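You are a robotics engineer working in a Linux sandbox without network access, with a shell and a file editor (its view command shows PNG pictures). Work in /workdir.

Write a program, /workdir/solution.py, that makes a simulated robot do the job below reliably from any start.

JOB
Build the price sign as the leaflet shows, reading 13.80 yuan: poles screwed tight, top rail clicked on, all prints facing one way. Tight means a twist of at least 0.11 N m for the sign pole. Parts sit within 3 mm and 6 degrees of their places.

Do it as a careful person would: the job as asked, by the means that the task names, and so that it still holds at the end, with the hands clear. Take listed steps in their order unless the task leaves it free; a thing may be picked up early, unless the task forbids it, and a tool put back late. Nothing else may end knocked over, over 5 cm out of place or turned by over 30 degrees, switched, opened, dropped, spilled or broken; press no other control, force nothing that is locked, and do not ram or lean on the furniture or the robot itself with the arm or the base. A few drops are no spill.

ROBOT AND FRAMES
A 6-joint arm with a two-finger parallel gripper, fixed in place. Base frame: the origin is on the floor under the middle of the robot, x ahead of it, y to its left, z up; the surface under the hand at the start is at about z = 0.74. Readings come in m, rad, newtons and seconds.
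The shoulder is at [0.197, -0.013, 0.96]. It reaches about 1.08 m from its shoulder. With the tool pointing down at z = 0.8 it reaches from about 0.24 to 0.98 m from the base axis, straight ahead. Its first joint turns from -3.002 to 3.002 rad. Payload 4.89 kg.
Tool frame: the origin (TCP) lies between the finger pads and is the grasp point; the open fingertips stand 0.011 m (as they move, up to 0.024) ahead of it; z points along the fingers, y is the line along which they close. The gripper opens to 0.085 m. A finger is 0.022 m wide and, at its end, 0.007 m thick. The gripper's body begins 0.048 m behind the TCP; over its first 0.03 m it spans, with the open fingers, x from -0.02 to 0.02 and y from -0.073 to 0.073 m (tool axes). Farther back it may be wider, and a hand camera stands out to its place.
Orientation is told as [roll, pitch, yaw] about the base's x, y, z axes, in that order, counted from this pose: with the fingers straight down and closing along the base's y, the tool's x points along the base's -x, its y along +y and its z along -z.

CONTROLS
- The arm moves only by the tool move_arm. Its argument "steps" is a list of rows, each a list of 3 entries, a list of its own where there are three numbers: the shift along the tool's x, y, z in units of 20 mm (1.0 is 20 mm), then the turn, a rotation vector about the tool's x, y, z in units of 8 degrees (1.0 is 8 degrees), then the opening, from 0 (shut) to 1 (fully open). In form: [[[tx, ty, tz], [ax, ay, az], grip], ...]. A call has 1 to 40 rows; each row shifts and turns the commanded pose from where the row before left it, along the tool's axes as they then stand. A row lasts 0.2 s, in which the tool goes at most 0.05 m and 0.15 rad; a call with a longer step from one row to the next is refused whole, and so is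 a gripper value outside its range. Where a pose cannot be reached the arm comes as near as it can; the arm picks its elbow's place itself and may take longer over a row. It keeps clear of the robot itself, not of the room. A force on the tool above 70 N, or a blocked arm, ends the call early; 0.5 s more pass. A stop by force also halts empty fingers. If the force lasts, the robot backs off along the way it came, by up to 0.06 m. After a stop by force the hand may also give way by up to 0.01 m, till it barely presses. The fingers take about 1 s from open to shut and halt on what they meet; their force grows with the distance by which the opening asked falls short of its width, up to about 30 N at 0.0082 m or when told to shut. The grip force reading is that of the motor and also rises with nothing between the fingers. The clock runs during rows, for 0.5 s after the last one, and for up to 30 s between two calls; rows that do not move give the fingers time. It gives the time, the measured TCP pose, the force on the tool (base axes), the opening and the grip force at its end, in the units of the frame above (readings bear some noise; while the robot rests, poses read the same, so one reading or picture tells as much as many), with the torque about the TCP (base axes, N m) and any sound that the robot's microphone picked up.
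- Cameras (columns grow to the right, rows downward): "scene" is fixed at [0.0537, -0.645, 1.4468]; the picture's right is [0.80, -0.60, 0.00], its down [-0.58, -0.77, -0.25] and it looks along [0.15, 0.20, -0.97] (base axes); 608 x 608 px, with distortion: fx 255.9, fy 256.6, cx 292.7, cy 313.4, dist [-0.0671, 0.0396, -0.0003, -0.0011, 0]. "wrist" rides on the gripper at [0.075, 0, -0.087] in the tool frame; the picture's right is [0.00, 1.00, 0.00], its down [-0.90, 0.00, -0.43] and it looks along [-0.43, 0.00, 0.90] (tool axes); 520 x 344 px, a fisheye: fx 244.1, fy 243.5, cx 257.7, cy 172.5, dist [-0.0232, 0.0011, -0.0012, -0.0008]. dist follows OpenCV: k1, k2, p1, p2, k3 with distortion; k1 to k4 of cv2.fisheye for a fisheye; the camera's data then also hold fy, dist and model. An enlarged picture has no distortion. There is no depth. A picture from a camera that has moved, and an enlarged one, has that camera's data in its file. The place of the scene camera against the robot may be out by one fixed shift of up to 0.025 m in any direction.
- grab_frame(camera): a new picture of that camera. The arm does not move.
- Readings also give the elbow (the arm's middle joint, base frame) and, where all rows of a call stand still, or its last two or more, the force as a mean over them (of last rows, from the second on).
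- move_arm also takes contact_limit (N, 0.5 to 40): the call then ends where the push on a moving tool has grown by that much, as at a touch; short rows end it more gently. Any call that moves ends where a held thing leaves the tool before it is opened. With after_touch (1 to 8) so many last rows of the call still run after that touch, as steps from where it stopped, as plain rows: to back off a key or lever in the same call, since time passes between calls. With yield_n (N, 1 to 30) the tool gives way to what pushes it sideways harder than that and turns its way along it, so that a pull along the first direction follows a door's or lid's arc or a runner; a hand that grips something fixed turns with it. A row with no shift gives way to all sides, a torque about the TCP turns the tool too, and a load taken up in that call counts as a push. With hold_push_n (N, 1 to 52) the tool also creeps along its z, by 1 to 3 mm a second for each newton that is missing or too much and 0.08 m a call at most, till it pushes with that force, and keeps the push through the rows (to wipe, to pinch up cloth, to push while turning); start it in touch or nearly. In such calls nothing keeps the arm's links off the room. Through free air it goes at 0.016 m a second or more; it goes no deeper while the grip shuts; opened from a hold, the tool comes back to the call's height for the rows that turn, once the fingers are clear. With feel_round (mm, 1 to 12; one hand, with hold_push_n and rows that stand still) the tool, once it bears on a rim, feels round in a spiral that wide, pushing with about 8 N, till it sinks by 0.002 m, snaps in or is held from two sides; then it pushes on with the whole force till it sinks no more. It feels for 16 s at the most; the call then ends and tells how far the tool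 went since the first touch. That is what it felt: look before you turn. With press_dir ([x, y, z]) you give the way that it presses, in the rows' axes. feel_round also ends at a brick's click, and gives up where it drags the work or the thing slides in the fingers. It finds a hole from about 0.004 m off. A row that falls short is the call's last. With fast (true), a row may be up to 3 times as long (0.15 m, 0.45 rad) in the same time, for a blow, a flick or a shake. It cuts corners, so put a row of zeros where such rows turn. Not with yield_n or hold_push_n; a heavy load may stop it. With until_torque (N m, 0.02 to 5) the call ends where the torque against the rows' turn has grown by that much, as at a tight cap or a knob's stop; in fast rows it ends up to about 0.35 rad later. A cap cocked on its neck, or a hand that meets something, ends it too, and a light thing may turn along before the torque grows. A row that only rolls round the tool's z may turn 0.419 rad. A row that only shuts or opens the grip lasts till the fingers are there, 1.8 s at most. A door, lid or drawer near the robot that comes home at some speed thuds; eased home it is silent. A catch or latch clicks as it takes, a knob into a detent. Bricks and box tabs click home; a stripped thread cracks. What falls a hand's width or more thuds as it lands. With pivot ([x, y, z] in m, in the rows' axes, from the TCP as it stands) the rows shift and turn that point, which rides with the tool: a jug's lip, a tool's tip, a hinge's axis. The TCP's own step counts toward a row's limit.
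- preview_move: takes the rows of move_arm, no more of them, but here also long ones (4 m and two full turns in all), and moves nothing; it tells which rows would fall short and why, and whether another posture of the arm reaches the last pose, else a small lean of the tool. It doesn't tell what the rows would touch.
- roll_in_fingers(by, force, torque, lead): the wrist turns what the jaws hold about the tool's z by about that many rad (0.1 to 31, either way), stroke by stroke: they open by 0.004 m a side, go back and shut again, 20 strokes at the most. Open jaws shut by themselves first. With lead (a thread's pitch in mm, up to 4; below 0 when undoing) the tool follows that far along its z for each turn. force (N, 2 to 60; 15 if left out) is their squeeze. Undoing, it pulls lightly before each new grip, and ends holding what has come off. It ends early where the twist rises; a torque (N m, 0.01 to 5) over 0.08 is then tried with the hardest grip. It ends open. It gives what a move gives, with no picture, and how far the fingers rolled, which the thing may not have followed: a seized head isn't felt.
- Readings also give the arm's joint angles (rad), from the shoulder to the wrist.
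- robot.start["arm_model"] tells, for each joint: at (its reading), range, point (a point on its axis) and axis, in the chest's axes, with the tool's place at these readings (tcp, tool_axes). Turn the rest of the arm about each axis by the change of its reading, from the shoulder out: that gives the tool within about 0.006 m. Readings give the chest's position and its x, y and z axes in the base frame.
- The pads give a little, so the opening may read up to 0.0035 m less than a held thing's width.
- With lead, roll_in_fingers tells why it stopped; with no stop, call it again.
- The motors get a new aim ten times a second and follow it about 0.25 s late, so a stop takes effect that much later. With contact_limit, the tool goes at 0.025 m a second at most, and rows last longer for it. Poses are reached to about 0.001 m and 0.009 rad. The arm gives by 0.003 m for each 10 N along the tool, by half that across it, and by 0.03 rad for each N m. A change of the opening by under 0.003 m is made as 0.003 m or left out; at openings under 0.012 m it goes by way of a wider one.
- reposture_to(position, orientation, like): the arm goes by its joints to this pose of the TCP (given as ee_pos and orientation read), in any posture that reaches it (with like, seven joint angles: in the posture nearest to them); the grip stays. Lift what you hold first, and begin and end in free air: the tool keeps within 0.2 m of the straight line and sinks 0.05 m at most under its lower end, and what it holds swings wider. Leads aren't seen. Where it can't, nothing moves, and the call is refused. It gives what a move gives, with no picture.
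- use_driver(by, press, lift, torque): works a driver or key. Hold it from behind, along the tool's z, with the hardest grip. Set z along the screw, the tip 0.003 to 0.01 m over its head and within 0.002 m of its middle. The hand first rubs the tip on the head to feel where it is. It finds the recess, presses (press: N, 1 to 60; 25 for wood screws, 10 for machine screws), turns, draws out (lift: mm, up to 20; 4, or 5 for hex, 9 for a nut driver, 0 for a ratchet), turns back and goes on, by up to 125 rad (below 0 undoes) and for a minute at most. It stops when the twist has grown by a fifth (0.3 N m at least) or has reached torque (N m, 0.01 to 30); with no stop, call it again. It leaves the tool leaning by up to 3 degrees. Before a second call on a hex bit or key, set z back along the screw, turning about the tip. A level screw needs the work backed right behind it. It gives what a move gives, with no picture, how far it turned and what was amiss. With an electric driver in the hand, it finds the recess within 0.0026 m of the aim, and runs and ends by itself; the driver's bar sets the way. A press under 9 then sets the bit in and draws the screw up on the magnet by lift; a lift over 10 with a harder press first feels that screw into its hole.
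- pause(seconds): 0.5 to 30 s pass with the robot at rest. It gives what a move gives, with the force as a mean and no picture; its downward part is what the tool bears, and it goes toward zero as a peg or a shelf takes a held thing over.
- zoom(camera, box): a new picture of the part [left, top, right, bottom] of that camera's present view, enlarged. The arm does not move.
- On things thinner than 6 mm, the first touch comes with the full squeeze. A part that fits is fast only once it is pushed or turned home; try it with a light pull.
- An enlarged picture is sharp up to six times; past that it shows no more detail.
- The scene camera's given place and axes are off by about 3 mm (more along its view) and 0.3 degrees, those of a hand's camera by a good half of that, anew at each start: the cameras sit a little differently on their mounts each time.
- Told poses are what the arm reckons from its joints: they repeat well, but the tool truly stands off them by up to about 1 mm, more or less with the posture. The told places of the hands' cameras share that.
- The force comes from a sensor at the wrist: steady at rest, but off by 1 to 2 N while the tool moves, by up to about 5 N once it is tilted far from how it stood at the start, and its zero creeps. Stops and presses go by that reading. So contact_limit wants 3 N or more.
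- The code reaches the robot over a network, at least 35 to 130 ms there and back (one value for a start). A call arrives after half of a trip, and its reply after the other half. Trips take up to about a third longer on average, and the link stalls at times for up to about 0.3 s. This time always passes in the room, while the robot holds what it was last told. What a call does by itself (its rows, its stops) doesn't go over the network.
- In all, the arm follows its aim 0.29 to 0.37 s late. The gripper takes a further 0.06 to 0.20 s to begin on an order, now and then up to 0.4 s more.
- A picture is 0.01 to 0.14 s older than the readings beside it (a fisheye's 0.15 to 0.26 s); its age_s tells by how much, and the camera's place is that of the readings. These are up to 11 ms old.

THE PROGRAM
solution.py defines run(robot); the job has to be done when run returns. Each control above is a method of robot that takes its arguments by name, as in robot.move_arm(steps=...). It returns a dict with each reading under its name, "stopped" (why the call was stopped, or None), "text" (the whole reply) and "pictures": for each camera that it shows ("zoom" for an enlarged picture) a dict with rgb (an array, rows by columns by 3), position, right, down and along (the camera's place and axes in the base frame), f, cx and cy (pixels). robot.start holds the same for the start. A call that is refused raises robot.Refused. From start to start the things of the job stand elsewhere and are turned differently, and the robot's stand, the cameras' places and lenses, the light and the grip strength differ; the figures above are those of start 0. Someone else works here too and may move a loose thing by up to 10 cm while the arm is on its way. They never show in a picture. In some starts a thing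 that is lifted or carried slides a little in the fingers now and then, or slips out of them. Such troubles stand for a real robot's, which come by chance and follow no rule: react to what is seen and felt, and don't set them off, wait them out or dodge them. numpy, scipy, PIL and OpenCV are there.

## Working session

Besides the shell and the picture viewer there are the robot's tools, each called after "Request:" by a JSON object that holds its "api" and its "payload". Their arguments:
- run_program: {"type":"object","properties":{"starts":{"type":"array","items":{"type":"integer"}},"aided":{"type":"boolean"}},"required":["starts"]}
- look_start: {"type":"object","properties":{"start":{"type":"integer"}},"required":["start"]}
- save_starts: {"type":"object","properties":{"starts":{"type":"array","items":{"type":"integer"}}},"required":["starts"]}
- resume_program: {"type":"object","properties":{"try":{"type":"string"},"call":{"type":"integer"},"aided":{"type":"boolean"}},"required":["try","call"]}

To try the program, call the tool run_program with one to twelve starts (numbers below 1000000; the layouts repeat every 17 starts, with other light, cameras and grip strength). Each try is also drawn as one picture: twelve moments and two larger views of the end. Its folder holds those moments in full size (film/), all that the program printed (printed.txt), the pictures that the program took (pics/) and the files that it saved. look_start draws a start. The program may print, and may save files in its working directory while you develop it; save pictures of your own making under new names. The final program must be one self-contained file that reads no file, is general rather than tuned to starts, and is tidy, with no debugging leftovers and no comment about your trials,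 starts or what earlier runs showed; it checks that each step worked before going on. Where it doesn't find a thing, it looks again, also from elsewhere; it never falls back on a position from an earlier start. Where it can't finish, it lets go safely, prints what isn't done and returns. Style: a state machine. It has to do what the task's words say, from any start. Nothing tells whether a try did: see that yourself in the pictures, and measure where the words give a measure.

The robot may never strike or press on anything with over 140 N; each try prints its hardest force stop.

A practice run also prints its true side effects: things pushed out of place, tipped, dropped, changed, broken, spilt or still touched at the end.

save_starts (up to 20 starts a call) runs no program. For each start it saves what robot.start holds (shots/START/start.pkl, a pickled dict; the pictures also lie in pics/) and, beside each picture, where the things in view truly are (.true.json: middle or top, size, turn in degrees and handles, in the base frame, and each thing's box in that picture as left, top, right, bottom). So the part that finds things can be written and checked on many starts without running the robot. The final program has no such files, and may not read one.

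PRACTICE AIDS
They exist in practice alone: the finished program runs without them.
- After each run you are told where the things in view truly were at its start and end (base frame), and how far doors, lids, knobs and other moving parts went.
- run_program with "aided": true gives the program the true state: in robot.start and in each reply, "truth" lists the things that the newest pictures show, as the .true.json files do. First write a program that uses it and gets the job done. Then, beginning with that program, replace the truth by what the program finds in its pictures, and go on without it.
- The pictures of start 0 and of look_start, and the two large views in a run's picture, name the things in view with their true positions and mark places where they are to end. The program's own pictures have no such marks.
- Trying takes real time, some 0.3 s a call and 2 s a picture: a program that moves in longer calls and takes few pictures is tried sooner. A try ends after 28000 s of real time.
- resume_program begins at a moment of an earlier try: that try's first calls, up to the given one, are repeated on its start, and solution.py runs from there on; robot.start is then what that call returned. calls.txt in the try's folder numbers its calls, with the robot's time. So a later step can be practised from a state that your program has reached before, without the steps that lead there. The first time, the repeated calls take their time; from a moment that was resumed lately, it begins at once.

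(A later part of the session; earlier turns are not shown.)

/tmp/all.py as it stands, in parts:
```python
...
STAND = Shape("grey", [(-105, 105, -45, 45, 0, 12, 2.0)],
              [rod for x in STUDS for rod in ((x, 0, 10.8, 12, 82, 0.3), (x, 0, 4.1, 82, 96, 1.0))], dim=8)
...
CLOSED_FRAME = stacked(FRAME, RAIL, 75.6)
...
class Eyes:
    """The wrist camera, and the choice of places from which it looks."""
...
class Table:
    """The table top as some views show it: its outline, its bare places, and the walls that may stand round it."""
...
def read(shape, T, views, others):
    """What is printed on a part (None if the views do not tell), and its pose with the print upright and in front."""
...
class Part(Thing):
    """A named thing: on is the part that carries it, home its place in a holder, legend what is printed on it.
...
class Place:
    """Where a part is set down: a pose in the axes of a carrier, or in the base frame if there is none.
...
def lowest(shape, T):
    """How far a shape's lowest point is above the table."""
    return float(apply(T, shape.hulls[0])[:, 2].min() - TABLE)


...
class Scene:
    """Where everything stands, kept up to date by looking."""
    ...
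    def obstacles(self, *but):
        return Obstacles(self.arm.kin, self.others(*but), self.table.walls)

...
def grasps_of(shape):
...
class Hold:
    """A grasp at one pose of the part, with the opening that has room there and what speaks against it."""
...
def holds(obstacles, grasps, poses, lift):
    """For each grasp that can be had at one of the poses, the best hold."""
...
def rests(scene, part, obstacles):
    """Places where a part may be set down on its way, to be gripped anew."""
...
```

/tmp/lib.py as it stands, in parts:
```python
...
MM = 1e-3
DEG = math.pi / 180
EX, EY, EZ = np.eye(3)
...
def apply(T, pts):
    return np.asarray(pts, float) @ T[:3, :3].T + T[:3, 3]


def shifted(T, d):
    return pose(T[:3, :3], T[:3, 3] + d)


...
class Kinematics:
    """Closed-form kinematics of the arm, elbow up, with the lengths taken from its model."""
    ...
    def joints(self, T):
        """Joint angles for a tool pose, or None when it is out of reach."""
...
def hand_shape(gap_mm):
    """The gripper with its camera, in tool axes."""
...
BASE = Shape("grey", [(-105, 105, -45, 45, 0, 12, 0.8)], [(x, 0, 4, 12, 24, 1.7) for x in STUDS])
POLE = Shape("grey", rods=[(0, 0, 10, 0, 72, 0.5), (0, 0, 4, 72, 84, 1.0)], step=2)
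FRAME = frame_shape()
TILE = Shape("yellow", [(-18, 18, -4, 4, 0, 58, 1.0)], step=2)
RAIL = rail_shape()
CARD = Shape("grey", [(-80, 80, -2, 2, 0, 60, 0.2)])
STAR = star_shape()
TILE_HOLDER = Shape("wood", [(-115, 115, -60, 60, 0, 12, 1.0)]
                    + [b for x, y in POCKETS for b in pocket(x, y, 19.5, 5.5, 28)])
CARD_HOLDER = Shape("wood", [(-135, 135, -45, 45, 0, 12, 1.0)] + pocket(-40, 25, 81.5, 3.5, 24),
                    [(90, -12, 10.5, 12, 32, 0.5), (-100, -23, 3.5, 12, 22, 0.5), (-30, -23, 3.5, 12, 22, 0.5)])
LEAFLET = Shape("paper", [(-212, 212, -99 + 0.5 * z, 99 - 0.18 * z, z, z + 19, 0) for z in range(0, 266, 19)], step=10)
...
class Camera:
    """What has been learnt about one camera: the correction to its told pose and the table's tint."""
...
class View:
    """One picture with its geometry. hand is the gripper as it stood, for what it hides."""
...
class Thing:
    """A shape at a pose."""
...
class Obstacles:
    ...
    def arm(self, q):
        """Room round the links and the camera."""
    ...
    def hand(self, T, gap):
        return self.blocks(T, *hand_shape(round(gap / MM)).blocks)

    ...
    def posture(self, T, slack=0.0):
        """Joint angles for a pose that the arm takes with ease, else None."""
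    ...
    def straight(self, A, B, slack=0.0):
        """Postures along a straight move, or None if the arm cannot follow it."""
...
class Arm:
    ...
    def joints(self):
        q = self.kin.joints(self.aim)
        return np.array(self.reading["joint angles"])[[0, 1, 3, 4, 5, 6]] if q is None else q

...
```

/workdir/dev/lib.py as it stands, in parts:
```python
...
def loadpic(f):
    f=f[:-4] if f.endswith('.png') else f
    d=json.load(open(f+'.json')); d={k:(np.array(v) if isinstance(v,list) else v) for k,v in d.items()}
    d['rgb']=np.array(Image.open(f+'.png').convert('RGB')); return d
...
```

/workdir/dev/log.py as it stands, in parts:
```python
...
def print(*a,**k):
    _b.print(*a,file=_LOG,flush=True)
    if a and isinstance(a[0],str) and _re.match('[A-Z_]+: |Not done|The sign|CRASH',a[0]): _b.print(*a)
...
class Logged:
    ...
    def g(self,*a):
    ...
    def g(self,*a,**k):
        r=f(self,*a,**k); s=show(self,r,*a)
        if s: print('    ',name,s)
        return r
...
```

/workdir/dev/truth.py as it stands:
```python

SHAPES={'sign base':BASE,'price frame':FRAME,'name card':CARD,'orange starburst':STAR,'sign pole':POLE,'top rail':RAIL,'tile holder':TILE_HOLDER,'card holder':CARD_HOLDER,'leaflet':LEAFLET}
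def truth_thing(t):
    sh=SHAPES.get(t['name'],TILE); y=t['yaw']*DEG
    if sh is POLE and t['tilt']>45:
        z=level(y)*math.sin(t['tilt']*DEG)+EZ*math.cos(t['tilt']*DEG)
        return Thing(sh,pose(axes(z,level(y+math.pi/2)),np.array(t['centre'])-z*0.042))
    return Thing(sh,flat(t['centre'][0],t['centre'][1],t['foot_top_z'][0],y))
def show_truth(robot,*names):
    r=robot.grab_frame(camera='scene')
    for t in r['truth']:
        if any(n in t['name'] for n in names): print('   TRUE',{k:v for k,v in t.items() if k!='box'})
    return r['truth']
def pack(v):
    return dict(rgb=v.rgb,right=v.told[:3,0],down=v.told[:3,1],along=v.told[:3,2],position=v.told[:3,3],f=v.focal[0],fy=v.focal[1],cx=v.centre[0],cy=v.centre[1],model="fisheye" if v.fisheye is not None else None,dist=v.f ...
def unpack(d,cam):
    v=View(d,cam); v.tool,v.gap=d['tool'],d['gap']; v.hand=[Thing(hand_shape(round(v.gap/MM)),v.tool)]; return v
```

Request:
{"api": "run_program", "payload": {"starts": [24,27,23,29,22,32,16,17,20,25,18,19], "aided": true}}

```text
start 24: the program ran to its end; ended at 2903 s after 1508 calls; force stops 0; side effects: none; picture: runs/033_start24/film.png
truly, at the start (base frame, m): sign base middle [0.509, 0.584, 0.752], turned 16.0 degrees; price frame middle [0.77, 0.62, 0.782], turned -2.0 degrees; yuan tile middle [0.256, 0.44, 0.781], turned -7.0 degrees; number one tile middle [0.185, 0.529, 0.781], turned -7.0 degrees; number three tile middle [0.095, 0.459, 0.781], turned -7.0 degrees; number eight tile middle [0.132, 0.535, 0.781], turned -7.0 degrees; number zero tile middle [0.203, 0.446, 0.781], turned -7.0 degrees; name card middle [0.747, 0.545, 0.782], turned -11.0 degrees; orange starburst middle [0.868, 0.484, 0.795], turned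 -11.0 degrees; sign pole middle [0.408, 0.347, 0.751], turned 76.0 degrees; top rail middle [0.866, 0.384, 0.751], turned 179.0 degrees; number five tile middle [0.239, 0.523, 0.781], turned -7.0 degrees; number seven tile middle [0.149, 0.453, 0.781], turned -7.0 degrees; tile holder middle [0.181, 0.489, 0.754], turned -7.0 degrees
truly, at the end (base frame, m): sign base middle [0.509, 0.584, 0.752], turned 16.0 degrees; price frame middle [0.509, 0.584, 0.864], turned 16.0 degrees; yuan tile middle [0.426, 0.559, 0.867], turned 16.0 degrees; number one tile middle [0.465, 0.571, 0.867], turned -164.0 degrees; number three tile middle [0.505, 0.582, 0.867], turned 16.0 degrees; number eight tile middle [0.554, 0.597, 0.867], turned 16.0 degrees; number zero tile middle [0.594, 0.608, 0.867], turned 16.0 degrees; name card middle [0.488, 0.395, 0.742], turned 34.0 degrees; orange starburst middle [0.868, 0.484, 0.795], turned -11.0 degrees; sign pole middle [0.576, 0.604, 0.794], turned 168.0 degrees; sign pole middle [0.442, 0.565, 0.794], turned -144.0 degrees; top rail middle [0.509, 0.584, 0.913], turned 16.0 degrees; number five tile middle [0.239, 0.523, 0.781], turned -7.0 degrees; number seven tile middle [0.149, 0.453, 0.781], turned -7.0 degrees; tile holder middle [0.18, 0.49, 0.754], turned -7.0 degrees
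TAKE: the pole is no longer where it was
INJECT: drop screw on the first pole 8 28
PLACE: the part slipped out of the fingers
INJECT: drop screw on the second pole 2 43
PLACE: the part slipped out of the fingers
INJECT: drop set the frame on the poles 2 20
PLACE: the part slipped out of the fingers
INJECT: drop put in the yuan tile 3 13
PLACE: the part slipped out of the fingers
INJECT: drop put in the 1 tile 13 17
PLACE: the part slipped out of the fingers
INJECT: drop put in the 3 tile 4 22
PLACE: the part slipped out of the fingers
INJECT: drop click on the top rail 8 32
PLACE: the part slipped out of the fingers
INJECT: drop put in the name card 8 18
PLACE: the part slipped out of the fingers
Not done: put in the name card; put in the starburst.

start 27: the program ran to its end; ended at 1948 s after 1244 calls; force stops 0; side effects: sign pole on the floor; picture: runs/033_start27/film.png
truly, at the start (base frame, m): sign base middle [0.363, 0.652, 0.752], turned -84.0 degrees; price frame middle [0.689, 0.709, 0.782], turned 1.0 degrees; yuan tile middle [0.152, 0.554, 0.781], turned -5.0 degrees; number one tile middle [0.078, 0.641, 0.781], turned -5.0 degrees; number three tile middle [-0.01, 0.568, 0.781], turned -5.0 degrees; number eight tile middle [0.024, 0.645, 0.781], turned -5.0 degrees; number zero tile middle [0.098, 0.559, 0.781], turned -5.0 degrees; name card middle [0.672, 0.548, 0.782], turned 0.0 degrees; orange starburst middle [0.802, 0.51, 0.795], turned 0.0 degrees; sign pole middle [0.764, 0.593, 0.751], turned 95.0 degrees; sign pole middle [0.795, 0.446, 0.754], turned -40.0 degrees; top rail middle [0.693, 0.641, 0.755], turned -2.0 degrees; number seven tile middle [0.044, 0.563, 0.781], turned -5.0 degrees; tile holder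 middle [0.075, 0.601, 0.754], turned -5.0 degrees; number five tile middle [0.132, 0.636, 0.781], turned -5.0 degrees
truly, at the end (base frame, m): sign base middle [0.361, 0.651, 0.752], turned -85.0 degrees; price frame middle [0.689, 0.709, 0.782], turned 1.0 degrees; yuan tile middle [0.152, 0.554, 0.781], turned -5.0 degrees; number one tile middle [0.078, 0.641, 0.781], turned -5.0 degrees; number three tile middle [-0.01, 0.568, 0.781], turned -5.0 degrees; number eight tile middle [0.024, 0.645, 0.781], turned -5.0 degrees; number zero tile middle [0.098, 0.559, 0.781], turned -5.0 degrees; name card middle [0.672, 0.548, 0.782], turned 0.0 degrees; orange starburst middle [0.802, 0.51, 0.795], turned 0.0 degrees; sign pole middle [0.368, 0.582, 0.794], turned -164.0 degrees; top rail middle [0.693, 0.641, 0.755], turned -2.0 degrees; number five tile middle [0.132, 0.636, 0.781], turned -5.0 degrees; number seven tile middle [0.044, 0.563, 0.781], turned -5.0 degrees; tile holder middle [0.075, 0.601, 0.754], turned -5.0 degrees; leaflet middle [0.422, 0.918, 0.873], turned -13.0 degrees
INJECT: drop screw on the second pole 4 16
PLACE: the part slipped out of the fingers
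TAKE: the pole is no longer where it was
TAKE: the pole is no longer where it was
FIND: the pole was not found
TAKE: the fingers did not close on the pole
TAKE: the fingers did not close on the pole
TAKE: the pole is no longer where it was
FIND: the pole was not found
RECOVER: the pole was not found
Not done: screw on the second pole; set the frame on the poles; put in the yuan tile; put in the 1 tile; put in the 3 tile; put in the 8 tile; put in the 0 tile; click on the top rail; put in the name card; put in the starburst.

start 23: the program ran to its end; ended at 1888 s after 1157 calls; force stops 0; side effects: sign pole on the floor; picture: runs/033_start23/film.png
truly, at the start (base frame, m): sign base middle [0.369, 0.682, 0.752], turned 115.0 degrees; price frame middle [0.657, 0.81, 0.782], turned 98.0 degrees; yuan tile middle [0.206, 0.677, 0.781], turned 12.0 degrees; number one tile middle [0.11, 0.738, 0.781], turned 12.0 degrees; number three tile middle [0.047, 0.643, 0.781], turned 12.0 degrees; number eight tile middle [0.057, 0.727, 0.781], turned 12.0 degrees; number zero tile middle [0.153, 0.666, 0.781], turned 12.0 degrees; name card middle [0.668, 0.571, 0.782], turned -1.0 degrees; orange starburst middle [0.798, 0.531, 0.795], turned -1.0 degrees; sign pole middle [0.554, 0.772, 0.751], turned -11.0 degrees; sign pole middle [0.542, 0.427, 0.751], turned -31.0 degrees; top rail middle [0.659, 0.649, 0.751], turned 179.0 degrees; number seven tile middle [0.1, 0.654, 0.781], turned 12.0 degrees
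truly, at the end (base frame, m): sign base middle [0.369, 0.682, 0.752], turned 115.0 degrees; price frame middle [0.657, 0.81, 0.782], turned 98.0 degrees; yuan tile middle [0.206, 0.677, 0.781], turned 12.0 degrees; number one tile middle [0.11, 0.738, 0.781], turned 12.0 degrees; number three tile middle [0.047, 0.643, 0.781], turned 12.0 degrees; number eight tile middle [0.057, 0.727, 0.781], turned 12.0 degrees; number zero tile middle [0.153, 0.666, 0.781], turned 12.0 degrees; name card middle [0.668, 0.571, 0.782], turned -1.0 degrees; orange starburst middle [0.798, 0.531, 0.795], turned -1.0 degrees; sign pole middle [0.398, 0.618, 0.794], turned -71.0 degrees; top rail middle [0.659, 0.649, 0.751], turned 179.0 degrees; number seven tile middle [0.1, 0.654, 0.781], turned 12.0 degrees; number five tile middle [0.163, 0.75, 0.781], turned 12.0 degrees; tile holder middle [0.118, 0.7, 0.754], turned 12.0 degrees
INJECT: drop screw on the first pole 13 18
PLACE: the part slipped out of the fingers
INJECT: drop screw on the second pole 10 32
PLACE: the part slipped out of the fingers
TAKE: the pole is no longer where it was
TAKE: the pole is no longer where it was
FIND: the pole was not found
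TAKE: the pole is no longer where it was
FIND: the pole was not found
DRAG: the pole cannot be got at
DRAG: the pole cannot be got at
Not done: screw on the second pole; set the frame on the poles; put in the yuan tile; put in the 1 tile; put in the 3 tile; put in the 8 tile; put in the 0 tile; click on the top rail; put in the name card; put in the starburst.

start 29: the program ran to its end; ended at 2469 s after 1247 calls; force stops 0; side effects: none; picture: runs/033_start29/film.png
truly, at the start (base frame, m): sign base middle [0.329, 0.468, 0.752], turned -15.0 degrees; price frame middle [0.801, 0.75, 0.782], turned 159.0 degrees; yuan tile middle [0.266, 0.69, 0.781], turned 9.0 degrees; number one tile middle [0.173, 0.756, 0.781], turned 9.0 degrees; number three tile middle [0.106, 0.664, 0.781], turned 9.0 degrees; number eight tile middle [0.12, 0.747, 0.781], turned 9.0 degrees; number zero tile middle [0.212, 0.681, 0.781], turned 9.0 degrees; name card middle [0.665, 0.521, 0.782], turned 3.0 degrees; orange starburst middle [0.796, 0.491, 0.795], turned 3.0 degrees; sign pole middle [0.501, 0.495, 0.751], turned 141.0 degrees; sign pole middle [0.812, 0.617, 0.751], turned 179.0 degrees; top rail middle [0.615, 0.622, 0.755], turned -20.0 degrees; number seven tile middle [0.159, 0.672, 0.781], turned 9.0 degrees; card holder middle [0.706, 0.498, 0.756], turned 3.0 degrees
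truly, at the end (base frame, m): sign base middle [0.328, 0.467, 0.752], turned -16.0 degrees; price frame middle [0.327, 0.467, 0.864], turned -16.0 degrees; number three tile middle [0.323, 0.468, 0.867], turned -16.0 degrees; number eight tile middle [0.371, 0.454, 0.867], turned 164.0 degrees; number zero tile middle [0.411, 0.443, 0.867], turned -16.0 degrees; name card middle [0.583, 0.714, 0.742], turned -16.0 degrees; orange starburst middle [0.796, 0.491, 0.795], turned 3.0 degrees; sign pole middle [0.395, 0.448, 0.794], turned -150.0 degrees; sign pole middle [0.26, 0.486, 0.794], turned -122.0 degrees; top rail middle [0.327, 0.467, 0.913], turned -16.0 degrees; number five tile middle [0.226, 0.764, 0.781], turned 9.0 degrees; number seven tile middle [0.159, 0.672, 0.781], turned 9.0 degrees; tile holder middle [0.179, 0.717, 0.754], turned 9.0 degrees; leaflet middle [0.45, 0.94, 0.873], turned -1.0 degrees
PLACE: the frame has shifted in the fingers
INJECT: drop put in the 1 tile 10 16
PLACE: the part slipped out of the fingers
INJECT: drop put in the 8 tile 0 19
PLACE: the part slipped out of the fingers
PLACE: the part slipped out of the fingers
INJECT: drop click on the top rail 6 18
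PLACE: the part slipped out of the fingers
INJECT: drop put in the name card 13 19
PLACE: the part slipped out of the fingers
Not done: put in the name card; put in the starburst.

start 22: the program ran to its end; ended at 2223 s after 1090 calls; force stops 0; side effects: none; picture: runs/033_start22/film.png
truly, at the start (base frame, m): sign base middle [0.436, 0.599, 0.752], turned -96.0 degrees; price frame middle [0.653, 0.77, 0.782], turned -18.0 degrees; yuan tile middle [0.247, 0.698, 0.781], turned 6.0 degrees; number one tile middle [0.158, 0.769, 0.781], turned 6.0 degrees; number three tile middle [0.086, 0.681, 0.781], turned 6.0 degrees; number eight tile middle [0.105, 0.763, 0.781], turned 6.0 degrees; number zero tile middle [0.194, 0.692, 0.781], turned 6.0 degrees; name card middle [0.628, 0.619, 0.782], turned 9.0 degrees; orange starburst middle [0.762, 0.602, 0.795], turned 9.0 degrees; sign pole middle [0.301, 0.544, 0.751], turned 31.0 degrees; sign pole middle [0.699, 0.508, 0.751], turned 51.0 degrees; top rail middle [0.638, 0.481, 0.751], turned 174.0 degrees
truly, at the end (base frame, m): sign base middle [0.436, 0.599, 0.752], turned -96.0 degrees; price frame middle [0.436, 0.6, 0.864], turned -96.0 degrees; yuan tile middle [0.445, 0.687, 0.867], turned -96.0 degrees; number one tile middle [0.441, 0.645, 0.867], turned -96.0 degrees; number three tile middle [0.437, 0.605, 0.867], turned -96.0 degrees; number eight tile middle [0.431, 0.554, 0.867], turned -96.0 degrees; number zero tile middle [0.427, 0.514, 0.867], turned -96.0 degrees; name card middle [0.584, 0.773, 0.742], turned -96.0 degrees; orange starburst middle [0.762, 0.602, 0.795], turned 9.0 degrees; sign pole middle [0.443, 0.669, 0.794], turned -136.0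 degrees; sign pole middle [0.429, 0.53, 0.794], turned -81.0 degrees; top rail middle [0.436, 0.6, 0.913], turned -96.0 degrees; number seven tile middle [0.14, 0.686, 0.781], turned 6.0 degrees; number five tile middle [0.212, 0.774, 0.781], turned 6.0 degrees; tile holder middle [0.162, 0.729, 0.754], turned 6.0 degrees
INJECT: drop set the frame on the poles 8 29
PLACE: the part slipped out of the fingers
INJECT: drop put in the 3 tile 3 24
PLACE: the part slipped out of the fingers
INJECT: drop put in the 8 tile 3 25
PLACE: the part slipped out of the fingers
INJECT: drop put in the name card 13 27
PLACE: the part slipped out of the fingers
DRAG: the name card cannot be got at
DRAG: the name card cannot be got at
Not done: put in the name card; put in the starburst.

start 32: the program ran to its end; ended at 893 s after 276 calls; force stops 0; side effects: none; picture: runs/033_start32/film.png
truly, at the start (base frame, m): sign base middle [0.493, 0.586, 0.752], turned 77.0 degrees; price frame middle [0.777, 0.772, 0.782], turned 100.0 degrees; yuan tile middle [0.272, 0.654, 0.781], turned 32.0 degrees; number one tile middle [0.161, 0.679, 0.781], turned 32.0 degrees; number three tile middle [0.134, 0.569, 0.781], turned 32.0 degrees; number eight tile middle [0.115, 0.651, 0.781], turned 32.0 degrees; number zero tile middle [0.226, 0.625, 0.781], turned 32.0 degrees; name card middle [0.733, 0.54, 0.782], turned 3.0 degrees; orange starburst middle [0.865, 0.511, 0.795], turned 3.0 degrees; sign pole middle [0.624, 0.572, 0.751], turned 97.0 degrees; sign pole middle [0.628, 0.732, 0.751], turned 34.0 degrees; top rail middle [0.61, 0.392, 0.751], turned 166.0 degrees; number seven tile middle [0.18, 0.597, 0.781], turned 32.0 degrees; tile holder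 middle [0.182, 0.646, 0.754], turned 32.0 degrees; number five tile middle [0.207, 0.708, 0.781], turned 32.0 degrees
truly, at the end (base frame, m): sign base middle [0.493, 0.586, 0.752], turned 77.0 degrees; price frame middle [0.371, 0.438, 0.782], turned -17.0 degrees; yuan tile middle [0.272, 0.654, 0.781], turned 32.0 degrees; number one tile middle [0.161, 0.679, 0.781], turned 32.0 degrees; number three tile middle [0.134, 0.569, 0.781], turned 32.0 degrees; number eight tile middle [0.115, 0.651, 0.781], turned 32.0 degrees; number zero tile middle [0.226, 0.625, 0.781], turned 32.0 degrees; name card middle [0.733, 0.54, 0.782], turned 3.0 degrees; orange starburst middle [0.865, 0.511, 0.795], turned 3.0 degrees; sign pole middle [0.509, 0.654, 0.794], turned -88.0 degrees; sign pole middle [0.477, 0.518, 0.794], turned -112.0 degrees; top rail middle [0.612, 0.392, 0.751], turned 166.0 degrees; number seven tile middle [0.18, 0.597, 0.781], turned 32.0 degrees; tile holder middle [0.182, 0.646, 0.754], turned 32.0 degrees; number five tile middle [0.207, 0.708, 0.781], turned 32.0 degrees
INJECT: drop set the frame on the poles 13 36
PLACE: the part slipped out of the fingers
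PLACE: there is no clear way to where the hand should go
RECOVER: the base cannot be looked at
RECOVER: the base cannot be looked at
RECOVER: the base cannot be looked at
RECOVER: the base cannot be looked at
RECOVER: the base cannot be looked at
RECOVER: the base cannot be looked at
RECOVER: the base cannot be looked at
RECOVER: the base cannot be looked at
RECOVER: the base cannot be looked at
Not done: set the frame on the poles; put in the yuan tile; put in the 1 tile; put in the 3 tile; put in the 8 tile; put in the 0 tile; click on the top rail; put in the name card; put in the starburst.

start 16: the program ran to its end; ended at 2406 s after 1327 calls; force stops 0; side effects: none; picture: runs/033_start16/film.png
truly, at the start (base frame, m): sign base middle [0.501, 0.495, 0.752], turned 153.0 degrees; price frame middle [0.819, 0.296, 0.782], turned -20.0 degrees; yuan tile middle [0.288, 0.553, 0.781], turned -45.0 degrees; number one tile middle [0.287, 0.667, 0.781], turned -45.0 degrees; number three tile middle [0.173, 0.668, 0.781], turned -45.0 degrees; number eight tile middle [0.249, 0.705, 0.781], turned -45.0 degrees; number zero tile middle [0.25, 0.591, 0.781], turned -45.0 degrees; name card middle [0.573, 0.21, 0.782], turned -54.0 degrees; orange starburst middle [0.619, 0.083, 0.795], turned -54.0 degrees; sign pole middle [0.704, 0.09, 0.751], turned 179.0 degrees; sign pole middle [0.37, 0.362, 0.751], turned -154.0 degrees; top rail middle [0.662, 0.226, 0.755], turned -53.0 degrees; number five tile middle [0.325, 0.629, 0.781], turned -45.0 degrees; number seven tile middle [0.211, 0.629, 0.781], turned -45.0 degrees; tile holder middle [0.259, 0.639, 0.754], turned -45.0 degrees
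truly, at the end (base frame, m): sign base middle [0.5, 0.495, 0.752], turned 154.0 degrees; price frame middle [0.501, 0.495, 0.864], turned -26.0 degrees; yuan tile middle [0.423, 0.533, 0.867], turned -26.0 degrees; number one tile middle [0.46, 0.515, 0.867], turned -26.0 degrees; number three tile middle [0.497, 0.497, 0.867], turned -26.0 degrees; number eight tile middle [0.542, 0.475, 0.867], turned -26.0 degrees; number zero tile middle [0.579, 0.456, 0.867], turned -26.0 degrees; name card middle [0.481, 0.504, 0.939], turned -26.0 degrees; orange starburst middle [0.583, 0.454, 0.952], turned -26.0 degrees; sign pole middle [0.438, 0.526, 0.794], turned -99.0 degrees; sign pole middle [0.563, 0.464, 0.794], turned -100.0 degrees; top rail middle [0.501, 0.495, 0.913], turned -26.0 degrees; card holder middle [0.576, 0.163, 0.756], turned -54.0 degrees
INJECT: drop screw on the first pole 6 29
PLACE: the part slipped out of the fingers
TAKE: the part slipped out of the fingers
INJECT: drop screw on the second pole 13 39
PLACE: the part slipped out of the fingers
INJECT: drop set the frame on the poles 4 20
PLACE: the part slipped out of the fingers
INJECT: drop put in the 1 tile 0 15
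PLACE: the part slipped out of the fingers
INJECT: drop put in the 3 tile 13 24
PLACE: the part slipped out of the fingers
PLACE: there is no clear way to where the hand should go
INJECT: drop put in the 0 tile 6 23
PLACE: the part slipped out of the fingers
INJECT: drop click on the top rail 4 18
PLACE: the part slipped out of the fingers
INJECT: drop put in the name card 13 17
PLACE: the part slipped out of the fingers
INJECT: drop put in the starburst 2 18
PLACE: the part slipped out of the fingers
The sign is built.

start 17: the program ran to its end; ended at 1395 s after 1114 calls; force stops 0; side effects: none; picture: runs/033_start17/film.png
truly, at the start (base frame, m): sign base middle [0.225, -0.522, 0.752], turned -162.0 degrees; price frame middle [-0.05, -0.689, 0.782], turned 57.0 degrees; yuan tile middle [0.485, -0.478, 0.781], turned -135.0 degrees; number one tile middle [0.599, -0.477, 0.781], turned -135.0 degrees; number three tile middle [0.598, -0.363, 0.781], turned -135.0 degrees; number eight tile middle [0.636, -0.438, 0.781], turned -135.0 degrees; number zero tile middle [0.523, -0.44, 0.781], turned -135.0 degrees; name card middle [0.108, -0.737, 0.782], turned -140.0 degrees; orange starburst middle [-0.016, -0.792, 0.795], turned -140.0 degrees; sign pole middle [0.116, -0.877, 0.751], turned 57.0 degrees; sign pole middle [0.294, -0.703, 0.751], turned 79.0 degrees; top rail middle [0.124, -0.803, 0.755], turned -135.0 degrees; number seven tile middle [0.56, -0.401, 0.781], turned -135.0 degrees; tile holder middle [0.57, -0.449, 0.754], turned -135.0 degrees; number five tile middle [0.561, -0.515, 0.781], turned -135.0 degrees
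truly, at the end (base frame, m): sign base middle [0.225, -0.522, 0.752], turned -162.0 degrees; price frame middle [0.225, -0.523, 0.864], turned -162.0 degrees; yuan tile middle [0.308, -0.495, 0.867], turned -162.0 degrees; number one tile middle [0.268, -0.508, 0.867], turned -161.0 degrees; number zero tile middle [0.142, -0.55, 0.867], turned -162.0 degrees; name card middle [0.108, -0.737, 0.782], turned -140.0 degrees; orange starburst middle [-0.016, -0.792, 0.795], turned -140.0 degrees; sign pole middle [0.291, -0.501, 0.794], turned -71.0 degrees; top rail middle [0.225, -0.523, 0.913], turned -162.0 degrees; number seven tile middle [0.56, -0.401, 0.781], turned -135.0 degrees; number five tile middle [0.561, -0.515, 0.781], turned -135.0 degrees; tile holder middle [0.57, -0.449, 0.754], turned -135.0 degrees
TAKE: the top rail is no longer where it was
INJECT: drop click on the top rail 8 18
PLACE: the part slipped out of the fingers
TAKE: the top rail is no longer where it was
FIND: the name card cannot be looked at
FIND: the name card cannot be looked at
FIND: the name card cannot be looked at
FIND: the name card cannot be looked at
FIND: the name card cannot be looked at
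FIND: the name card cannot be looked at
FIND: the name card cannot be looked at
FIND: the name card cannot be looked at
FIND: the name card cannot be looked at
FIND: the name card cannot be looked at
FIND: the name card cannot be looked at
FIND: the name card cannot be looked at
FIND: the name card cannot be looked at
Not done: put in the name card; put in the starburst.

start 20: the program ran to its end; ended at 1195 s after 652 calls; force stops 0; side effects: sign pole on the floor; picture: runs/033_start20/film.png
truly, at the start (base frame, m): sign base middle [0.4, 0.655, 0.752], turned 74.0 degrees; price frame middle [0.69, 0.823, 0.782], turned -175.0 degrees; yuan tile middle [0.226, 0.729, 0.781], turned -1.0 degrees; number one tile middle [0.147, 0.811, 0.781], turned -1.0 degrees; number three tile middle [0.064, 0.733, 0.781], turned -1.0 degrees; number eight tile middle [0.093, 0.812, 0.781], turned -1.0 degrees; number zero tile middle [0.172, 0.73, 0.781], turned -1.0 degrees; name card middle [0.748, 0.593, 0.782], turned -19.0 degrees; orange starburst middle [0.858, 0.515, 0.795], turned -19.0 degrees; sign pole middle [0.571, 0.481, 0.751], turned -78.0 degrees; sign pole middle [0.779, 0.474, 0.751], turned 133.0 degrees; top rail middle [0.637, 0.69, 0.751], turned 7.0 degrees; number seven tile middle [0.118, 0.731, 0.781], turned -1.0 degrees; number five tile middle [0.201, 0.81, 0.781], turned -1.0 degrees; tile holder middle [0.146, 0.771, 0.754], turned -1.0 degrees
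truly, at the end (base frame, m): sign base middle [0.4, 0.655, 0.752], turned 74.0 degrees; price frame middle [0.69, 0.823, 0.782], turned -175.0 degrees; yuan tile middle [0.226, 0.729, 0.781], turned -1.0 degrees; number one tile middle [0.147, 0.811, 0.781], turned -1.0 degrees; number three tile middle [0.064, 0.733, 0.781], turned -1.0 degrees; number eight tile middle [0.093, 0.812, 0.781], turned -1.0 degrees; number zero tile middle [0.172, 0.73, 0.781], turned -1.0 degrees; name card middle [0.748, 0.593, 0.782], turned -20.0 degrees; orange starburst middle [0.858, 0.515, 0.795], turned -20.0 degrees; sign pole middle [0.38, 0.588, 0.794], turned -126.0 degrees; sign pole middle [0.712, 0.165, 0.011], turned 122.0 degrees; top rail middle [0.637, 0.69, 0.751], turned 7.0 degrees; number seven tile middle [0.118, 0.731, 0.781], turned -1.0 degrees; tile holder middle [0.146, 0.771, 0.754], turned -1.0 degrees; number five tile middle [0.201, 0.81, 0.781], turned -1.0 degrees
INJECT: drop screw on the second pole 6 26
PLACE: the part slipped out of the fingers
TAKE: the fingers did not close on the pole
TAKE: the pole is no longer where it was
TAKE: the fingers did not close on the pole
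TAKE: the pole is no longer where it was
TAKE: the pole is no longer where it was
TAKE: the fingers did not close on the pole
TAKE: the fingers did not close on the pole
Not done: screw on the second pole; set the frame on the poles; put in the yuan tile; put in the 1 tile; put in the 3 tile; put in the 8 tile; put in the 0 tile; click on the top rail; put in the name card; put in the starburst.

start 25: the program ran to its end; ended at 1547 s after 831 calls; force stops 0; side effects: none; picture: runs/033_start25/film.png
truly, at the start (base frame, m): sign base middle [0.437, 0.565, 0.752], turned -64.0 degrees; price frame middle [0.784, 0.627, 0.782], turned 9.0 degrees; yuan tile middle [0.234, 0.514, 0.781], turned 24.0 degrees; number one tile middle [0.128, 0.554, 0.781], turned 24.0 degrees; number three tile middle [0.087, 0.447, 0.781], turned 24.0 degrees; number eight tile middle [0.078, 0.531, 0.781], turned 24.0 degrees; number zero tile middle [0.185, 0.492, 0.781], turned 24.0 degrees; name card middle [0.689, 0.401, 0.782], turned -4.0 degrees; orange starburst middle [0.816, 0.355, 0.795], turned -4.0 degrees; sign pole middle [0.914, 0.435, 0.751], turned 166.0 degrees; sign pole middle [0.522, 0.393, 0.751], turned -20.0 degrees; top rail middle [0.7, 0.529, 0.755], turned -6.0 degrees; number seven tile middle [0.136, 0.47, 0.781], turned 24.0 degrees; number five tile middle [0.177, 0.576, 0.781], turned 24.0 degrees; tile holder middle [0.144, 0.517, 0.754], turned 24.0 degrees
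truly, at the end (base frame, m): sign base middle [0.436, 0.565, 0.752], turned -64.0 degrees; price frame middle [0.436, 0.565, 0.864], turned -64.0 degrees; yuan tile middle [0.398, 0.643, 0.867], turned -64.0 degrees; number one tile middle [0.416, 0.607, 0.867], turned -64.0 degrees; number three tile middle [0.434, 0.57, 0.867], turned -64.0 degrees; number eight tile middle [0.456, 0.524, 0.867], turned -64.0 degrees; number zero tile middle [0.474, 0.487, 0.867], turned -64.0 degrees; name card middle [0.426, 0.585, 0.939], turned -64.0 degrees; orange starburst middle [0.476, 0.483, 0.952], turned -64.0 degrees; sign pole middle [0.406, 0.628, 0.794], turned -129.0 degrees; sign pole middle [0.467, 0.502, 0.794], turned -15.0 degrees; top rail middle [0.436, 0.565, 0.913], turned -64.0 degrees; number five tile middle [0.177, 0.576, 0.781], turned 24.0 degrees; number seven tile middle [0.136, 0.47, 0.781], turned 24.0 degrees; tile holder middle [0.144, 0.517, 0.754], turned 24.0 degrees
INJECT: drop set the frame on the poles 3 19
PLACE: the part slipped out of the fingers
INJECT: drop click on the top rail 5 16
PLACE: the part slipped out of the fingers
INJECT: drop put in the name card 0 18
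PLACE: the part slipped out of the fingers
TAKE: the name card is no longer where it was
INJECT: drop put in the starburst 4 19
PLACE: the part slipped out of the fingers
TAKE: the starburst is no longer where it was
The sign is built.

start 18: the program ran to its end; ended at 1834 s after 966 calls; force stops 0; side effects: none; picture: runs/033_start18/film.png
truly, at the start (base frame, m): sign base middle [0.421, 0.765, 0.752], turned 157.0 degrees; price frame middle [0.791, 0.723, 0.782], turned -12.0 degrees; yuan tile middle [0.233, 0.65, 0.781], turned 23.0 degrees; number one tile middle [0.127, 0.692, 0.781], turned 23.0 degrees; number three tile middle [0.084, 0.587, 0.781], turned 23.0 degrees; number eight tile middle [0.077, 0.671, 0.781], turned 23.0 degrees; number zero tile middle [0.183, 0.629, 0.781], turned 23.0 degrees; name card middle [0.64, 0.625, 0.782], turned 0.0 degrees; orange starburst middle [0.77, 0.588, 0.795], turned 0.0 degrees; sign pole middle [0.368, 0.587, 0.751], turned 120.0 degrees; sign pole middle [0.533, 0.689, 0.757], turned -27.0 degrees; top rail middle [0.623, 0.499, 0.751], turned 168.0 degrees; number seven tile middle [0.133, 0.608, 0.781], turned 23.0 degrees; tile holder middle [0.142, 0.656, 0.754], turned 23.0 degrees; number five tile middle [0.177, 0.713, 0.781], turned 23.0 degrees
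truly, at the end (base frame, m): sign base middle [0.421, 0.765, 0.752], turned 157.0 degrees; price frame middle [0.421, 0.766, 0.864], turned -23.0 degrees; yuan tile middle [0.341, 0.8, 0.867], turned -23.0 degrees; number one tile middle [0.379, 0.784, 0.867], turned -23.0 degrees; number three tile middle [0.416, 0.768, 0.867], turned -23.0 degrees; number eight tile middle [0.463, 0.748, 0.867], turned -23.0 degrees; number zero tile middle [0.501, 0.731, 0.867], turned -23.0 degrees; name card middle [0.642, 0.732, 0.742], turned 0.0 degrees; orange starburst middle [0.77, 0.588, 0.795], turned 0.0 degrees; sign pole middle [0.357, 0.793, 0.794], turned 85.0 degrees; sign pole middle [0.486, 0.738, 0.794], turned -51.0 degrees; top rail middle [0.421, 0.766, 0.913], turned -23.0 degrees; number seven tile middle [0.133, 0.608, 0.781], turned 23.0 degrees; number five tile middle [0.177, 0.713, 0.781], turned 23.0 degrees; tile holder middle [0.142, 0.656, 0.754], turned 23.0 degrees
INJECT: drop screw on the first pole 6 19
PLACE: the part slipped out of the fingers
INJECT: drop screw on the second pole 6 28
PLACE: the part slipped out of the fingers
INJECT: drop set the frame on the poles 5 37
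PLACE: the part slipped out of the fingers
INJECT: drop put in the 1 tile 3 16
PLACE: the part slipped out of the fingers
INJECT: drop put in the name card 6 21
PLACE: the part slipped out of the fingers
TAKE: there is no clear way to where the hand should go
TAKE: there is no clear way to where the hand should go
TAKE: there is no clear way to where the hand should go
TAKE: there is no clear way to where the hand should go
TAKE: there is no clear way to where the hand should go
TAKE: there is no clear way to where the hand should go
TAKE: there is no clear way to where the hand should go
Not done: put in the name card; put in the starburst.

start 19: the program ran to its end; ended at 1744 s after 944 calls; force stops 0; side effects: none; picture: runs/033_start19/film.png
truly, at the start (base frame, m): sign base middle [0.465, 0.454, 0.752], turned -9.0 degrees; price frame middle [0.839, 0.735, 0.782], turned -144.0 degrees; yuan tile middle [0.337, 0.601, 0.781], turned -1.0 degrees; number one tile middle [0.258, 0.683, 0.781], turned -1.0 degrees; number three tile middle [0.175, 0.605, 0.781], turned -1.0 degrees; number eight tile middle [0.204, 0.685, 0.781], turned -1.0 degrees; number zero tile middle [0.283, 0.603, 0.781], turned -1.0 degrees; name card middle [0.74, 0.525, 0.782], turned 0.0 degrees; orange starburst middle [0.87, 0.488, 0.795], turned 0.0 degrees; sign pole middle [0.731, 0.409, 0.751], turned -32.0 degrees; sign pole middle [0.674, 0.728, 0.751], turned -114.0 degrees; top rail middle [0.558, 0.63, 0.751], turned 4.0 degrees; number seven tile middle [0.229, 0.604, 0.781], turned -1.0 degrees; tile holder middle [0.257, 0.644, 0.754], turned -1.0 degrees; number five tile middle [0.312, 0.682, 0.781], turned -1.0 degrees
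truly, at the end (base frame, m): sign base middle [0.463, 0.454, 0.752], turned -8.0 degrees; price frame middle [0.463, 0.454, 0.864], turned -9.0 degrees; yuan tile middle [0.377, 0.467, 0.867], turned -9.0 degrees; number one tile middle [0.418, 0.461, 0.867], turned -9.0 degrees; number three tile middle [0.458, 0.455, 0.867], turned -9.0 degrees; number eight tile middle [0.508, 0.447, 0.867], turned -9.0 degrees; number zero tile middle [0.549, 0.441, 0.867], turned -9.0 degrees; name card middle [0.441, 0.456, 0.939], turned -9.0 degrees; orange starburst middle [0.553, 0.44, 0.952], turned -9.0 degrees; sign pole middle [0.394, 0.464, 0.794], turned -14.0 degrees; sign pole middle [0.533, 0.444, 0.794], turned -4.0 degrees; top rail middle [0.463, 0.454, 0.913], turned -9.0 degrees; number five tile middle [0.312, 0.682, 0.781], turned -1.0 degrees; leaflet middle [0.387, 0.88, 0.873], turned 3.0 degrees; number seven tile middle [0.229, 0.604, 0.781], turned -1.0 degrees; tile holder middle [0.257, 0.644, 0.754], turned -1.0 degrees
TAKE: the pole is no longer where it was
TAKE: the pole is no longer where it was
INJECT: drop set the frame on the poles 0 41
PLACE: the part slipped out of the fingers
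INJECT: drop put in the yuan tile 8 12
PLACE: the part slipped out of the fingers
INJECT: drop click on the top rail 4 42
PLACE: the part slipped out of the fingers
CHECK: the name card does not sit in its place
INJECT: drop put in the starburst 0 16
PLACE: the part slipped out of the fingers
The sign is built.
```

```bash
cd /workdir; for s in 24 29; do echo "#### $s"; dev/lg 033_start$s 170 | sed -n '/INJECT: drop put in the name card/,$p' | head -42; done
```

```text
#### 24
INJECT: drop put in the name card 8 18
 [1110] mv{2} [0.6132, 0.5451, 0.9702]; F[0.3, -0.1, 1.4]; gap 0.0159; heard: thud
PLACE: the part slipped out of the fingers
== recover call 1112 t 2073
 guesses name card [582 556 758] [582 554 766] [589 539 770] [584 547 787]
 fit 150 settle CARD OK 0.92 0.93 281 [-2.6 -4.6 1. ] [-3.7 0.9 0.1] ERR [-0.8 0.9 -1.4] tilt 90/90
 read name 
 fit 151 settle STAND OK 0.99 0.97 235 [-0.7 -1.7 0.5] [ 0.1 -0. -0.1] ERR [-1. -1.4 -0.7] tilt 0/0
 fit 152 settle CLOSED_FRAME OK 0.96 0.90 627 [-0. 0.5 -0.4] [-0.4 0. 0.2] ERR [-0.8 -1.2 0. ] tilt 0/0
== find call 1140 t 2114
 fit 153 settle CARD OK 0.73 0.82 295 [-0.6 0.4 -0.5] [ 0.2 0. -0.6] ERR [-1.4 1.1 -1.9] tilt 90/90
 read name 
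== plan call 1148 t 2126
== clear call 1148 t 2126
== drag call 1148 t 2126
 [1153] mv{8, cl4} [0.5783, 0.547, 0.7889]; F[-0.8, 2.0, -0.4]; gap 0.0; TOUCH 6
 [1154] mv{25, push6} [0.5787, 0.4974, 0.7764]; F[-1.3, 4.5, 5.4]; gap 0.0
 drag name card z=[ 0. 0.4 -0.9] way [ -0. -50. 0.]
== find call 1157 t 2151
 guesses name card [574 516 749] [592 527 745]
 fit 154 settle CARD OK 0.89 0.90 333 [ 1.1 -1. 0.3] [-1.1 0.2 0.1] ERR [-0.1 0.7 -0.1] tilt 87/87
 read name 
== plan call 1165 t 2160
== clear call 1165 t 2160
== drag call 1165 t 2160
 [1170] mv{8, cl4} [0.5737, 0.5186, 0.7768]; F[0.9, 0.5, 0.6]; gap 0.0; TOUCH 7
 [1171] mv{25, push6} [0.5542, 0.4712, 0.7715]; F[0.9, 1.3, 0.2]; gap 0.0
 drag name card z=[-0. -0. -1.] way [-19.1 -46.2 0. ]
== find call 1174 t 2197
 fit 155 settle CARD OK 0.87 0.85 329 [5.3 8.5 3.2] [ 0.8 -2.3 4.6] ERR [-1.4 1.3 -1. ] tilt 89/90
 read name 
== plan call 1182 t 2206
== clear call 1182 t 2206
== drag call 1182 t 2206
 [1187] mv{8, cl4} [0.5572, 0.4771, 0.7678]; F[0.7, 1.1, 0.8]; gap 0.0; TOUCH 8
 [1188] mv{25, push6} [0.5578, 0.4275, 0.7678]; F[0.8, 2.6, 5.4]; gap 0.0
 drag name card z=[-0. -0. -1.] way [ -0. -50. 0.]
== find call 1191 t 2232
 fit 156 settle CARD OK 0.78 0.82 281 [1.4 1.1 0.5] [ 0.3 -0.2 0. ] ERR [-0.6 0.9 -0.8] tilt 90/90
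 read name 
== plan call 1199 t 2241
== clear call 1199 t 2241
#### 29
INJECT: drop put in the name card 13 19
 [849] mv{2} [0.3825, 0.5104, 1.0201]; F[-0.8, -2.0, -0.7]; gap 0.0161; heard: thud
PLACE: the part slipped out of the fingers
== recover call 851 t 1612
 guesses name card [399 516 749] [400 520 759] [400 515 758] [402 515 766]
 fit 126 settle CARD OK 1.00 1.00 360 [0.4 0.2 0.4] [-0.7 0.6 -0. ] ERR [-0.1 -0.5 -0.2] tilt 79/79
 read None 
 fit 127 settle STAND OK 0.94 0.91 245 [0.1 0.1 0.5] [-0. -0. 0.] ERR [-0.2 0.3 -0.2] tilt 0/0
 fit 128 settle CLOSED_FRAME OK 0.94 0.89 612 [ 1. -0.1 0.4] [ 0. -0.1 0.1] ERR [0.5 0.3 0.7] tilt 0/0
== find call 879 t 1651
 fit 129 settle CARD OK 0.99 0.98 411 [-0.2 2.4 -1. ] [-0.3 0.4 -1.8] ERR [-0.5 -0.1 -0.7] tilt 79/79
 read None 
== plan call 887 t 1662
== clear call 887 t 1662
== drag call 887 t 1662
 [892] mv{8, cl4} [0.3983, 0.5243, 0.7769]; F[-1.5, -1.3, 0.1]; gap 0.0; TOUCH 6
 [893] mv{25, push6} [0.4183, 0.5688, 0.7701]; F[-2.0, -2.8, 7.3]; gap 0.0
 drag name card z=[ 0. -0.4 -0.9] way [19.1 46.2 0. ]
== find call 896 t 1686
 fit 130 settle CARD OK 0.97 0.93 294 [ 2.2 -3.6 7.1] [ 8.8 -9.2 -1.1] ERR [-0.2 -1.2 0. ] tilt 88/90
 read None 
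== plan call 904 t 1696
== clear call 904 t 1696
== drag call 904 t 1696
 [909] mv{8, cl4} [0.4144, 0.5533, 0.7679]; F[-0.9, -1.1, 0.1]; gap 0.0; TOUCH 8
 [910] mv{25, push6} [0.4337, 0.5989, 0.7678]; F[-1.4, -2.8, 6.3]; gap 0.0
 drag name card z=[ 0. 0. -1.] way [19.1 46.2 0. ]
== find call 913 t 1721
 fit 131 settle CARD OK 0.92 0.94 380 [ 0.7 -0.5 1.6] [-0.9 0. -0.4] ERR [ 0.1 -0.1 0. ] tilt 89/90
 read None 
== plan call 921 t 1732
== clear call 921 t 1732
== drag call 921 t 1732
 [926] mv{8, cl4} [0.4339, 0.5983, 0.7678]; F[-0.6, -1.5, 0.7]; gap 0.0; TOUCH 8
 [927] mv{25, push6} [0.4357, 0.6464, 0.7678]; F[-1.6, -3.3, 7.3]; gap 0.0
 drag name card z=[ 0. 0. -1.] way [ 0. 50. 0.]
== find call 930 t 1758
 fit 132 settle CARD OK 0.93 0.95 378 [ 1.1 -0.8 0.1] [-0.3 -0.1 -0.3] ERR [-0.1 -0.6 -0.6] tilt 90/90
 read None 
== plan call 938 t 1767
== clear call 938 t 1767
== drag call 938 t 1767
```

```bash
cd /workdir; cat > dev/rp.py <<'E'
exec(open('/workdir/dev/lib.py').read())
import os
np.set_printoptions(precision=2,suppress=True,linewidth=200)
KIN=Kinematics(pickle.load(open('/workdir/shots/18/start.pkl','rb')))
_LENS=pickle.load(open('/workdir/shots/18/start.pkl','rb'))['pictures']['wrist']
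SN={globals()[n]:n for n in 'CLOSED_FRAME BASE STAND POLE FRAME TILE RAIL CARD STAR TILE_HOLDER CARD_HOLDER LEAFLET'.split()}
def snaps(run,tag=None):
    run=sorted(glob.glob('/workdir/runs/'+run+'*'))[0] if not run.startswith('/') else run
    f=open(run+'/snaps.pkl','rb'); out=[]
    while True:
        try: d=pickle.load(f)
        except EOFError: return out
        d['run']=run
        if tag in (None,d['tag']): out.append(d)
class FakeArm(Arm):
    def __init__(s): pass
    gap=0; pose=property(lambda s:s.aim)
def scene(d,pics=True):
    sc=Scene.__new__(Scene); G=globals()
    sc.parts=[Part(n,G[s],T.copy()) for n,s,T,*_ in d['parts']]
    pl=lambda p:p and Place(None if p[0] is None else sc.parts[p[0]],p[1],p[2]/MM,p[3]/MM)
    for p,(n,s,T,on,leg,ab,home) in zip(sc.parts,d['parts']): p.on=None if on is None else sc.parts[on]; p.legend=leg; p.absent=ab; p.home=pl(home)
    t=sc.table=Table.__new__(Table); t.T,t.half,t.walls=d['table']
    a=sc.arm=FakeArm(); a.kin=KIN; a.aim=d['aim']; a.gap=a.opening=d['gap']; a.load=d['load'] and Thing(G[d['load'][0]],d['load'][1])
    e=sc.eyes=Eyes.__new__(Eyes); e.arm=a; e.camera=Camera(); e.camera.fix=d['fix']; e.camera.tint=d['tint']; e.mount=d['mount']; e.lens=View(_LENS,e.camera)
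    sc.views=[]; sc.truth=[]
    for call,tool,gap,load,truth in d['views'] if pics else ():
        v=View(loadpic(glob.glob(f"{d['run']}/pics/{call:03d}_*.png")[0]),e.camera); v.tool,v.gap=tool,gap
        v.hand=[Thing(hand_shape(round(gap/MM)),tool)]; v.load=[Thing(G[s],T) for s,T in load]; sc.views.append(v); sc.truth=truth or sc.truth
    sc.goal=pl(d['goal']); sc.part=None if d['part'] is None else sc.parts[d['part']]
    return sc
_TN={BASE:'sign base',STAND:'sign base',FRAME:'price frame',CLOSED_FRAME:'price frame',CARD:'name card',STAR:'starburst',POLE:'pole',RAIL:'top rail',TILE:' tile',TILE_HOLDER:'tile holder',CARD_HOLDER:'card holder'}
def terr(shape,T,truth):
    m=apply(T,{STAND:BASE,CLOSED_FRAME:FRAME}.get(shape,shape).middle); c=[t for t in truth if _TN.get(shape,'?') in t['name']]
    if not c: return None
    t=min(c,key=lambda t:np.linalg.norm(t['centre']-m)); tilt=math.acos(np.clip(abs(T[2,2]),-1,1))/DEG
    return np.linalg.norm(m-t['centre'])*1000,abs(tilt-min(t['tilt'],180-t['tilt']))
def why(ob,g,T,lift):
    tool=T@g.G; before=shifted(tool,-0.045*tool[:3,2]); q=ob.posture(tool)
    if tool[2,2]>-0.25: return 'flat'
    if q is None: return 'reach' if KIN.joints(tool) is None else 'posture'
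    ways=ob.straight(before,tool),ob.straight(tool,shifted(tool,lift*EZ))
    if None in ways: return 'straight'
    if min(ob.arm(q) for q in (ways[0][0],q,ways[1][-1]))<0.006: return 'links'
    if ob.hand(tool,g.width)<0.0004: return 'hand'
    return 'open' if Hold(ob,g,T,lift).cost is None else 'OK'
E
cat > dev/t_z.py <<'E'
exec(open('/workdir/dev/rp.py').read())
for run in ('033_start24','033_start29','033_start22'):
    d=snaps(run,'plan')[-4]; sc=scene(d,False); p=sc.part; ob=sc.obstacles(p); gs=grasps_of(p.shape)
    print(run,p.name,p.middle,p.T[2,:3],lowest(p.shape,p.T)*1000,collections.Counter(why(ob,g,p.T,0.045) for g in gs), 'home',p.home.T[:3,3])
    here=holds(ob,gs,[p.T],0.045)
    print(' goal',len(holds(ob,[g for g in gs if not g.rough],[sc.goal.T],0.043)))
    for pl in rests(sc,p,ob)[:6]:
        print('   ',pl.T[2,:3],collections.Counter(why(ob,g,pl.T,0.042) for g in gs if g.width>0.02),collections.Counter(why(ob,g,pl.T,0.042) for g in gs if not g.rough))
E
python3 dev/t_z.py | sed 's/Counter//g'
```

```text
033_start24 name card [0.43 0.41 0.74] [-0.   -1.    0.06] 0.0 ({'flat': 64, 'OK': 15, 'posture': 15}) home [0.75 0.54 0.75]
 goal 12
    [-0.01 -0.    1.  ] ({'flat': 60}) ({'reach': 6, 'OK': 5, 'links': 3})
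    [-1.   -0.   -0.01] ({'flat': 36, 'reach': 12, 'OK': 11, 'links': 1}) ({'flat': 10, 'reach': 4})
    [ 1.   -0.    0.01] ({'flat': 36, 'reach': 12, 'OK': 11, 'links': 1}) ({'flat': 8, 'links': 4, 'straight': 2})
    [0.01 0.   1.  ] ({'flat': 60}) ({'reach': 6, 'OK': 5, 'links': 3})
    [-1.    0.    0.01] ({'flat': 36, 'reach': 12, 'OK': 11, 'links': 1}) ({'flat': 8, 'links': 4, 'straight': 2})
    [ 1.    0.   -0.01] ({'flat': 36, 'reach': 12, 'OK': 11, 'links': 1}) ({'flat': 10, 'reach': 4})
033_start29 name card [0.53 0.72 0.74] [-0.  1.  0.] 0.0 ({'flat': 64, 'OK': 20, 'straight': 4, 'reach': 4, 'posture': 2}) home [0.66 0.52 0.75]
 goal 14
    [-0. -0.  1.] ({'flat': 60}) ({'OK': 6, 'links': 4, 'posture': 2, 'reach': 2})
    [-1. -0. -0.] ({'flat': 36, 'reach': 12, 'OK': 11, 'links': 1}) ({'flat': 8, 'reach': 6})
    [ 1. -0.  0.] ({'flat': 36, 'reach': 12, 'OK': 11, 'links': 1}) ({'flat': 8, 'links': 6})
    [0. 0. 1.] ({'flat': 60}) ({'OK': 6, 'links': 4, 'posture': 2, 'reach': 2})
    [-1.  0.  0.] ({'flat': 36, 'reach': 12, 'OK': 11, 'links': 1}) ({'flat': 8, 'links': 6})
    [ 1.  0. -0.] ({'flat': 36, 'reach': 12, 'OK': 11, 'links': 1}) ({'flat': 8, 'reach': 6})
033_start22 name card [0.6  0.79 0.74] [-0.  1.  0.] 0.0 ({'flat': 64, 'reach': 16, 'OK': 11, 'posture': 2, 'links': 1}) home [0.63 0.62 0.75]
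 goal 10
    [ 0. -0.  1.] ({'flat': 60}) ({'OK': 4, 'reach': 4, 'links': 4, 'straight': 2})
    [-1. -0.  0.] ({'flat': 36, 'reach': 12, 'OK': 11, 'links': 1}) ({'flat': 8, 'reach': 6})
    [ 1. -0. -0.] ({'flat': 36, 'reach': 12, 'OK': 11, 'links': 1}) ({'flat': 8, 'links': 6})
    [-0.  0.  1.] ({'flat': 60}) ({'OK': 4, 'links': 4, 'reach': 4, 'straight': 2})
    [-1.  0. -0.] ({'flat': 36, 'reach': 12, 'OK': 11, 'links': 1}) ({'flat': 8, 'links': 6})
    [1. 0. 0.] ({'flat': 36, 'reach': 12, 'OK': 11, 'links': 1}) ({'flat': 8, 'reach': 6})
```

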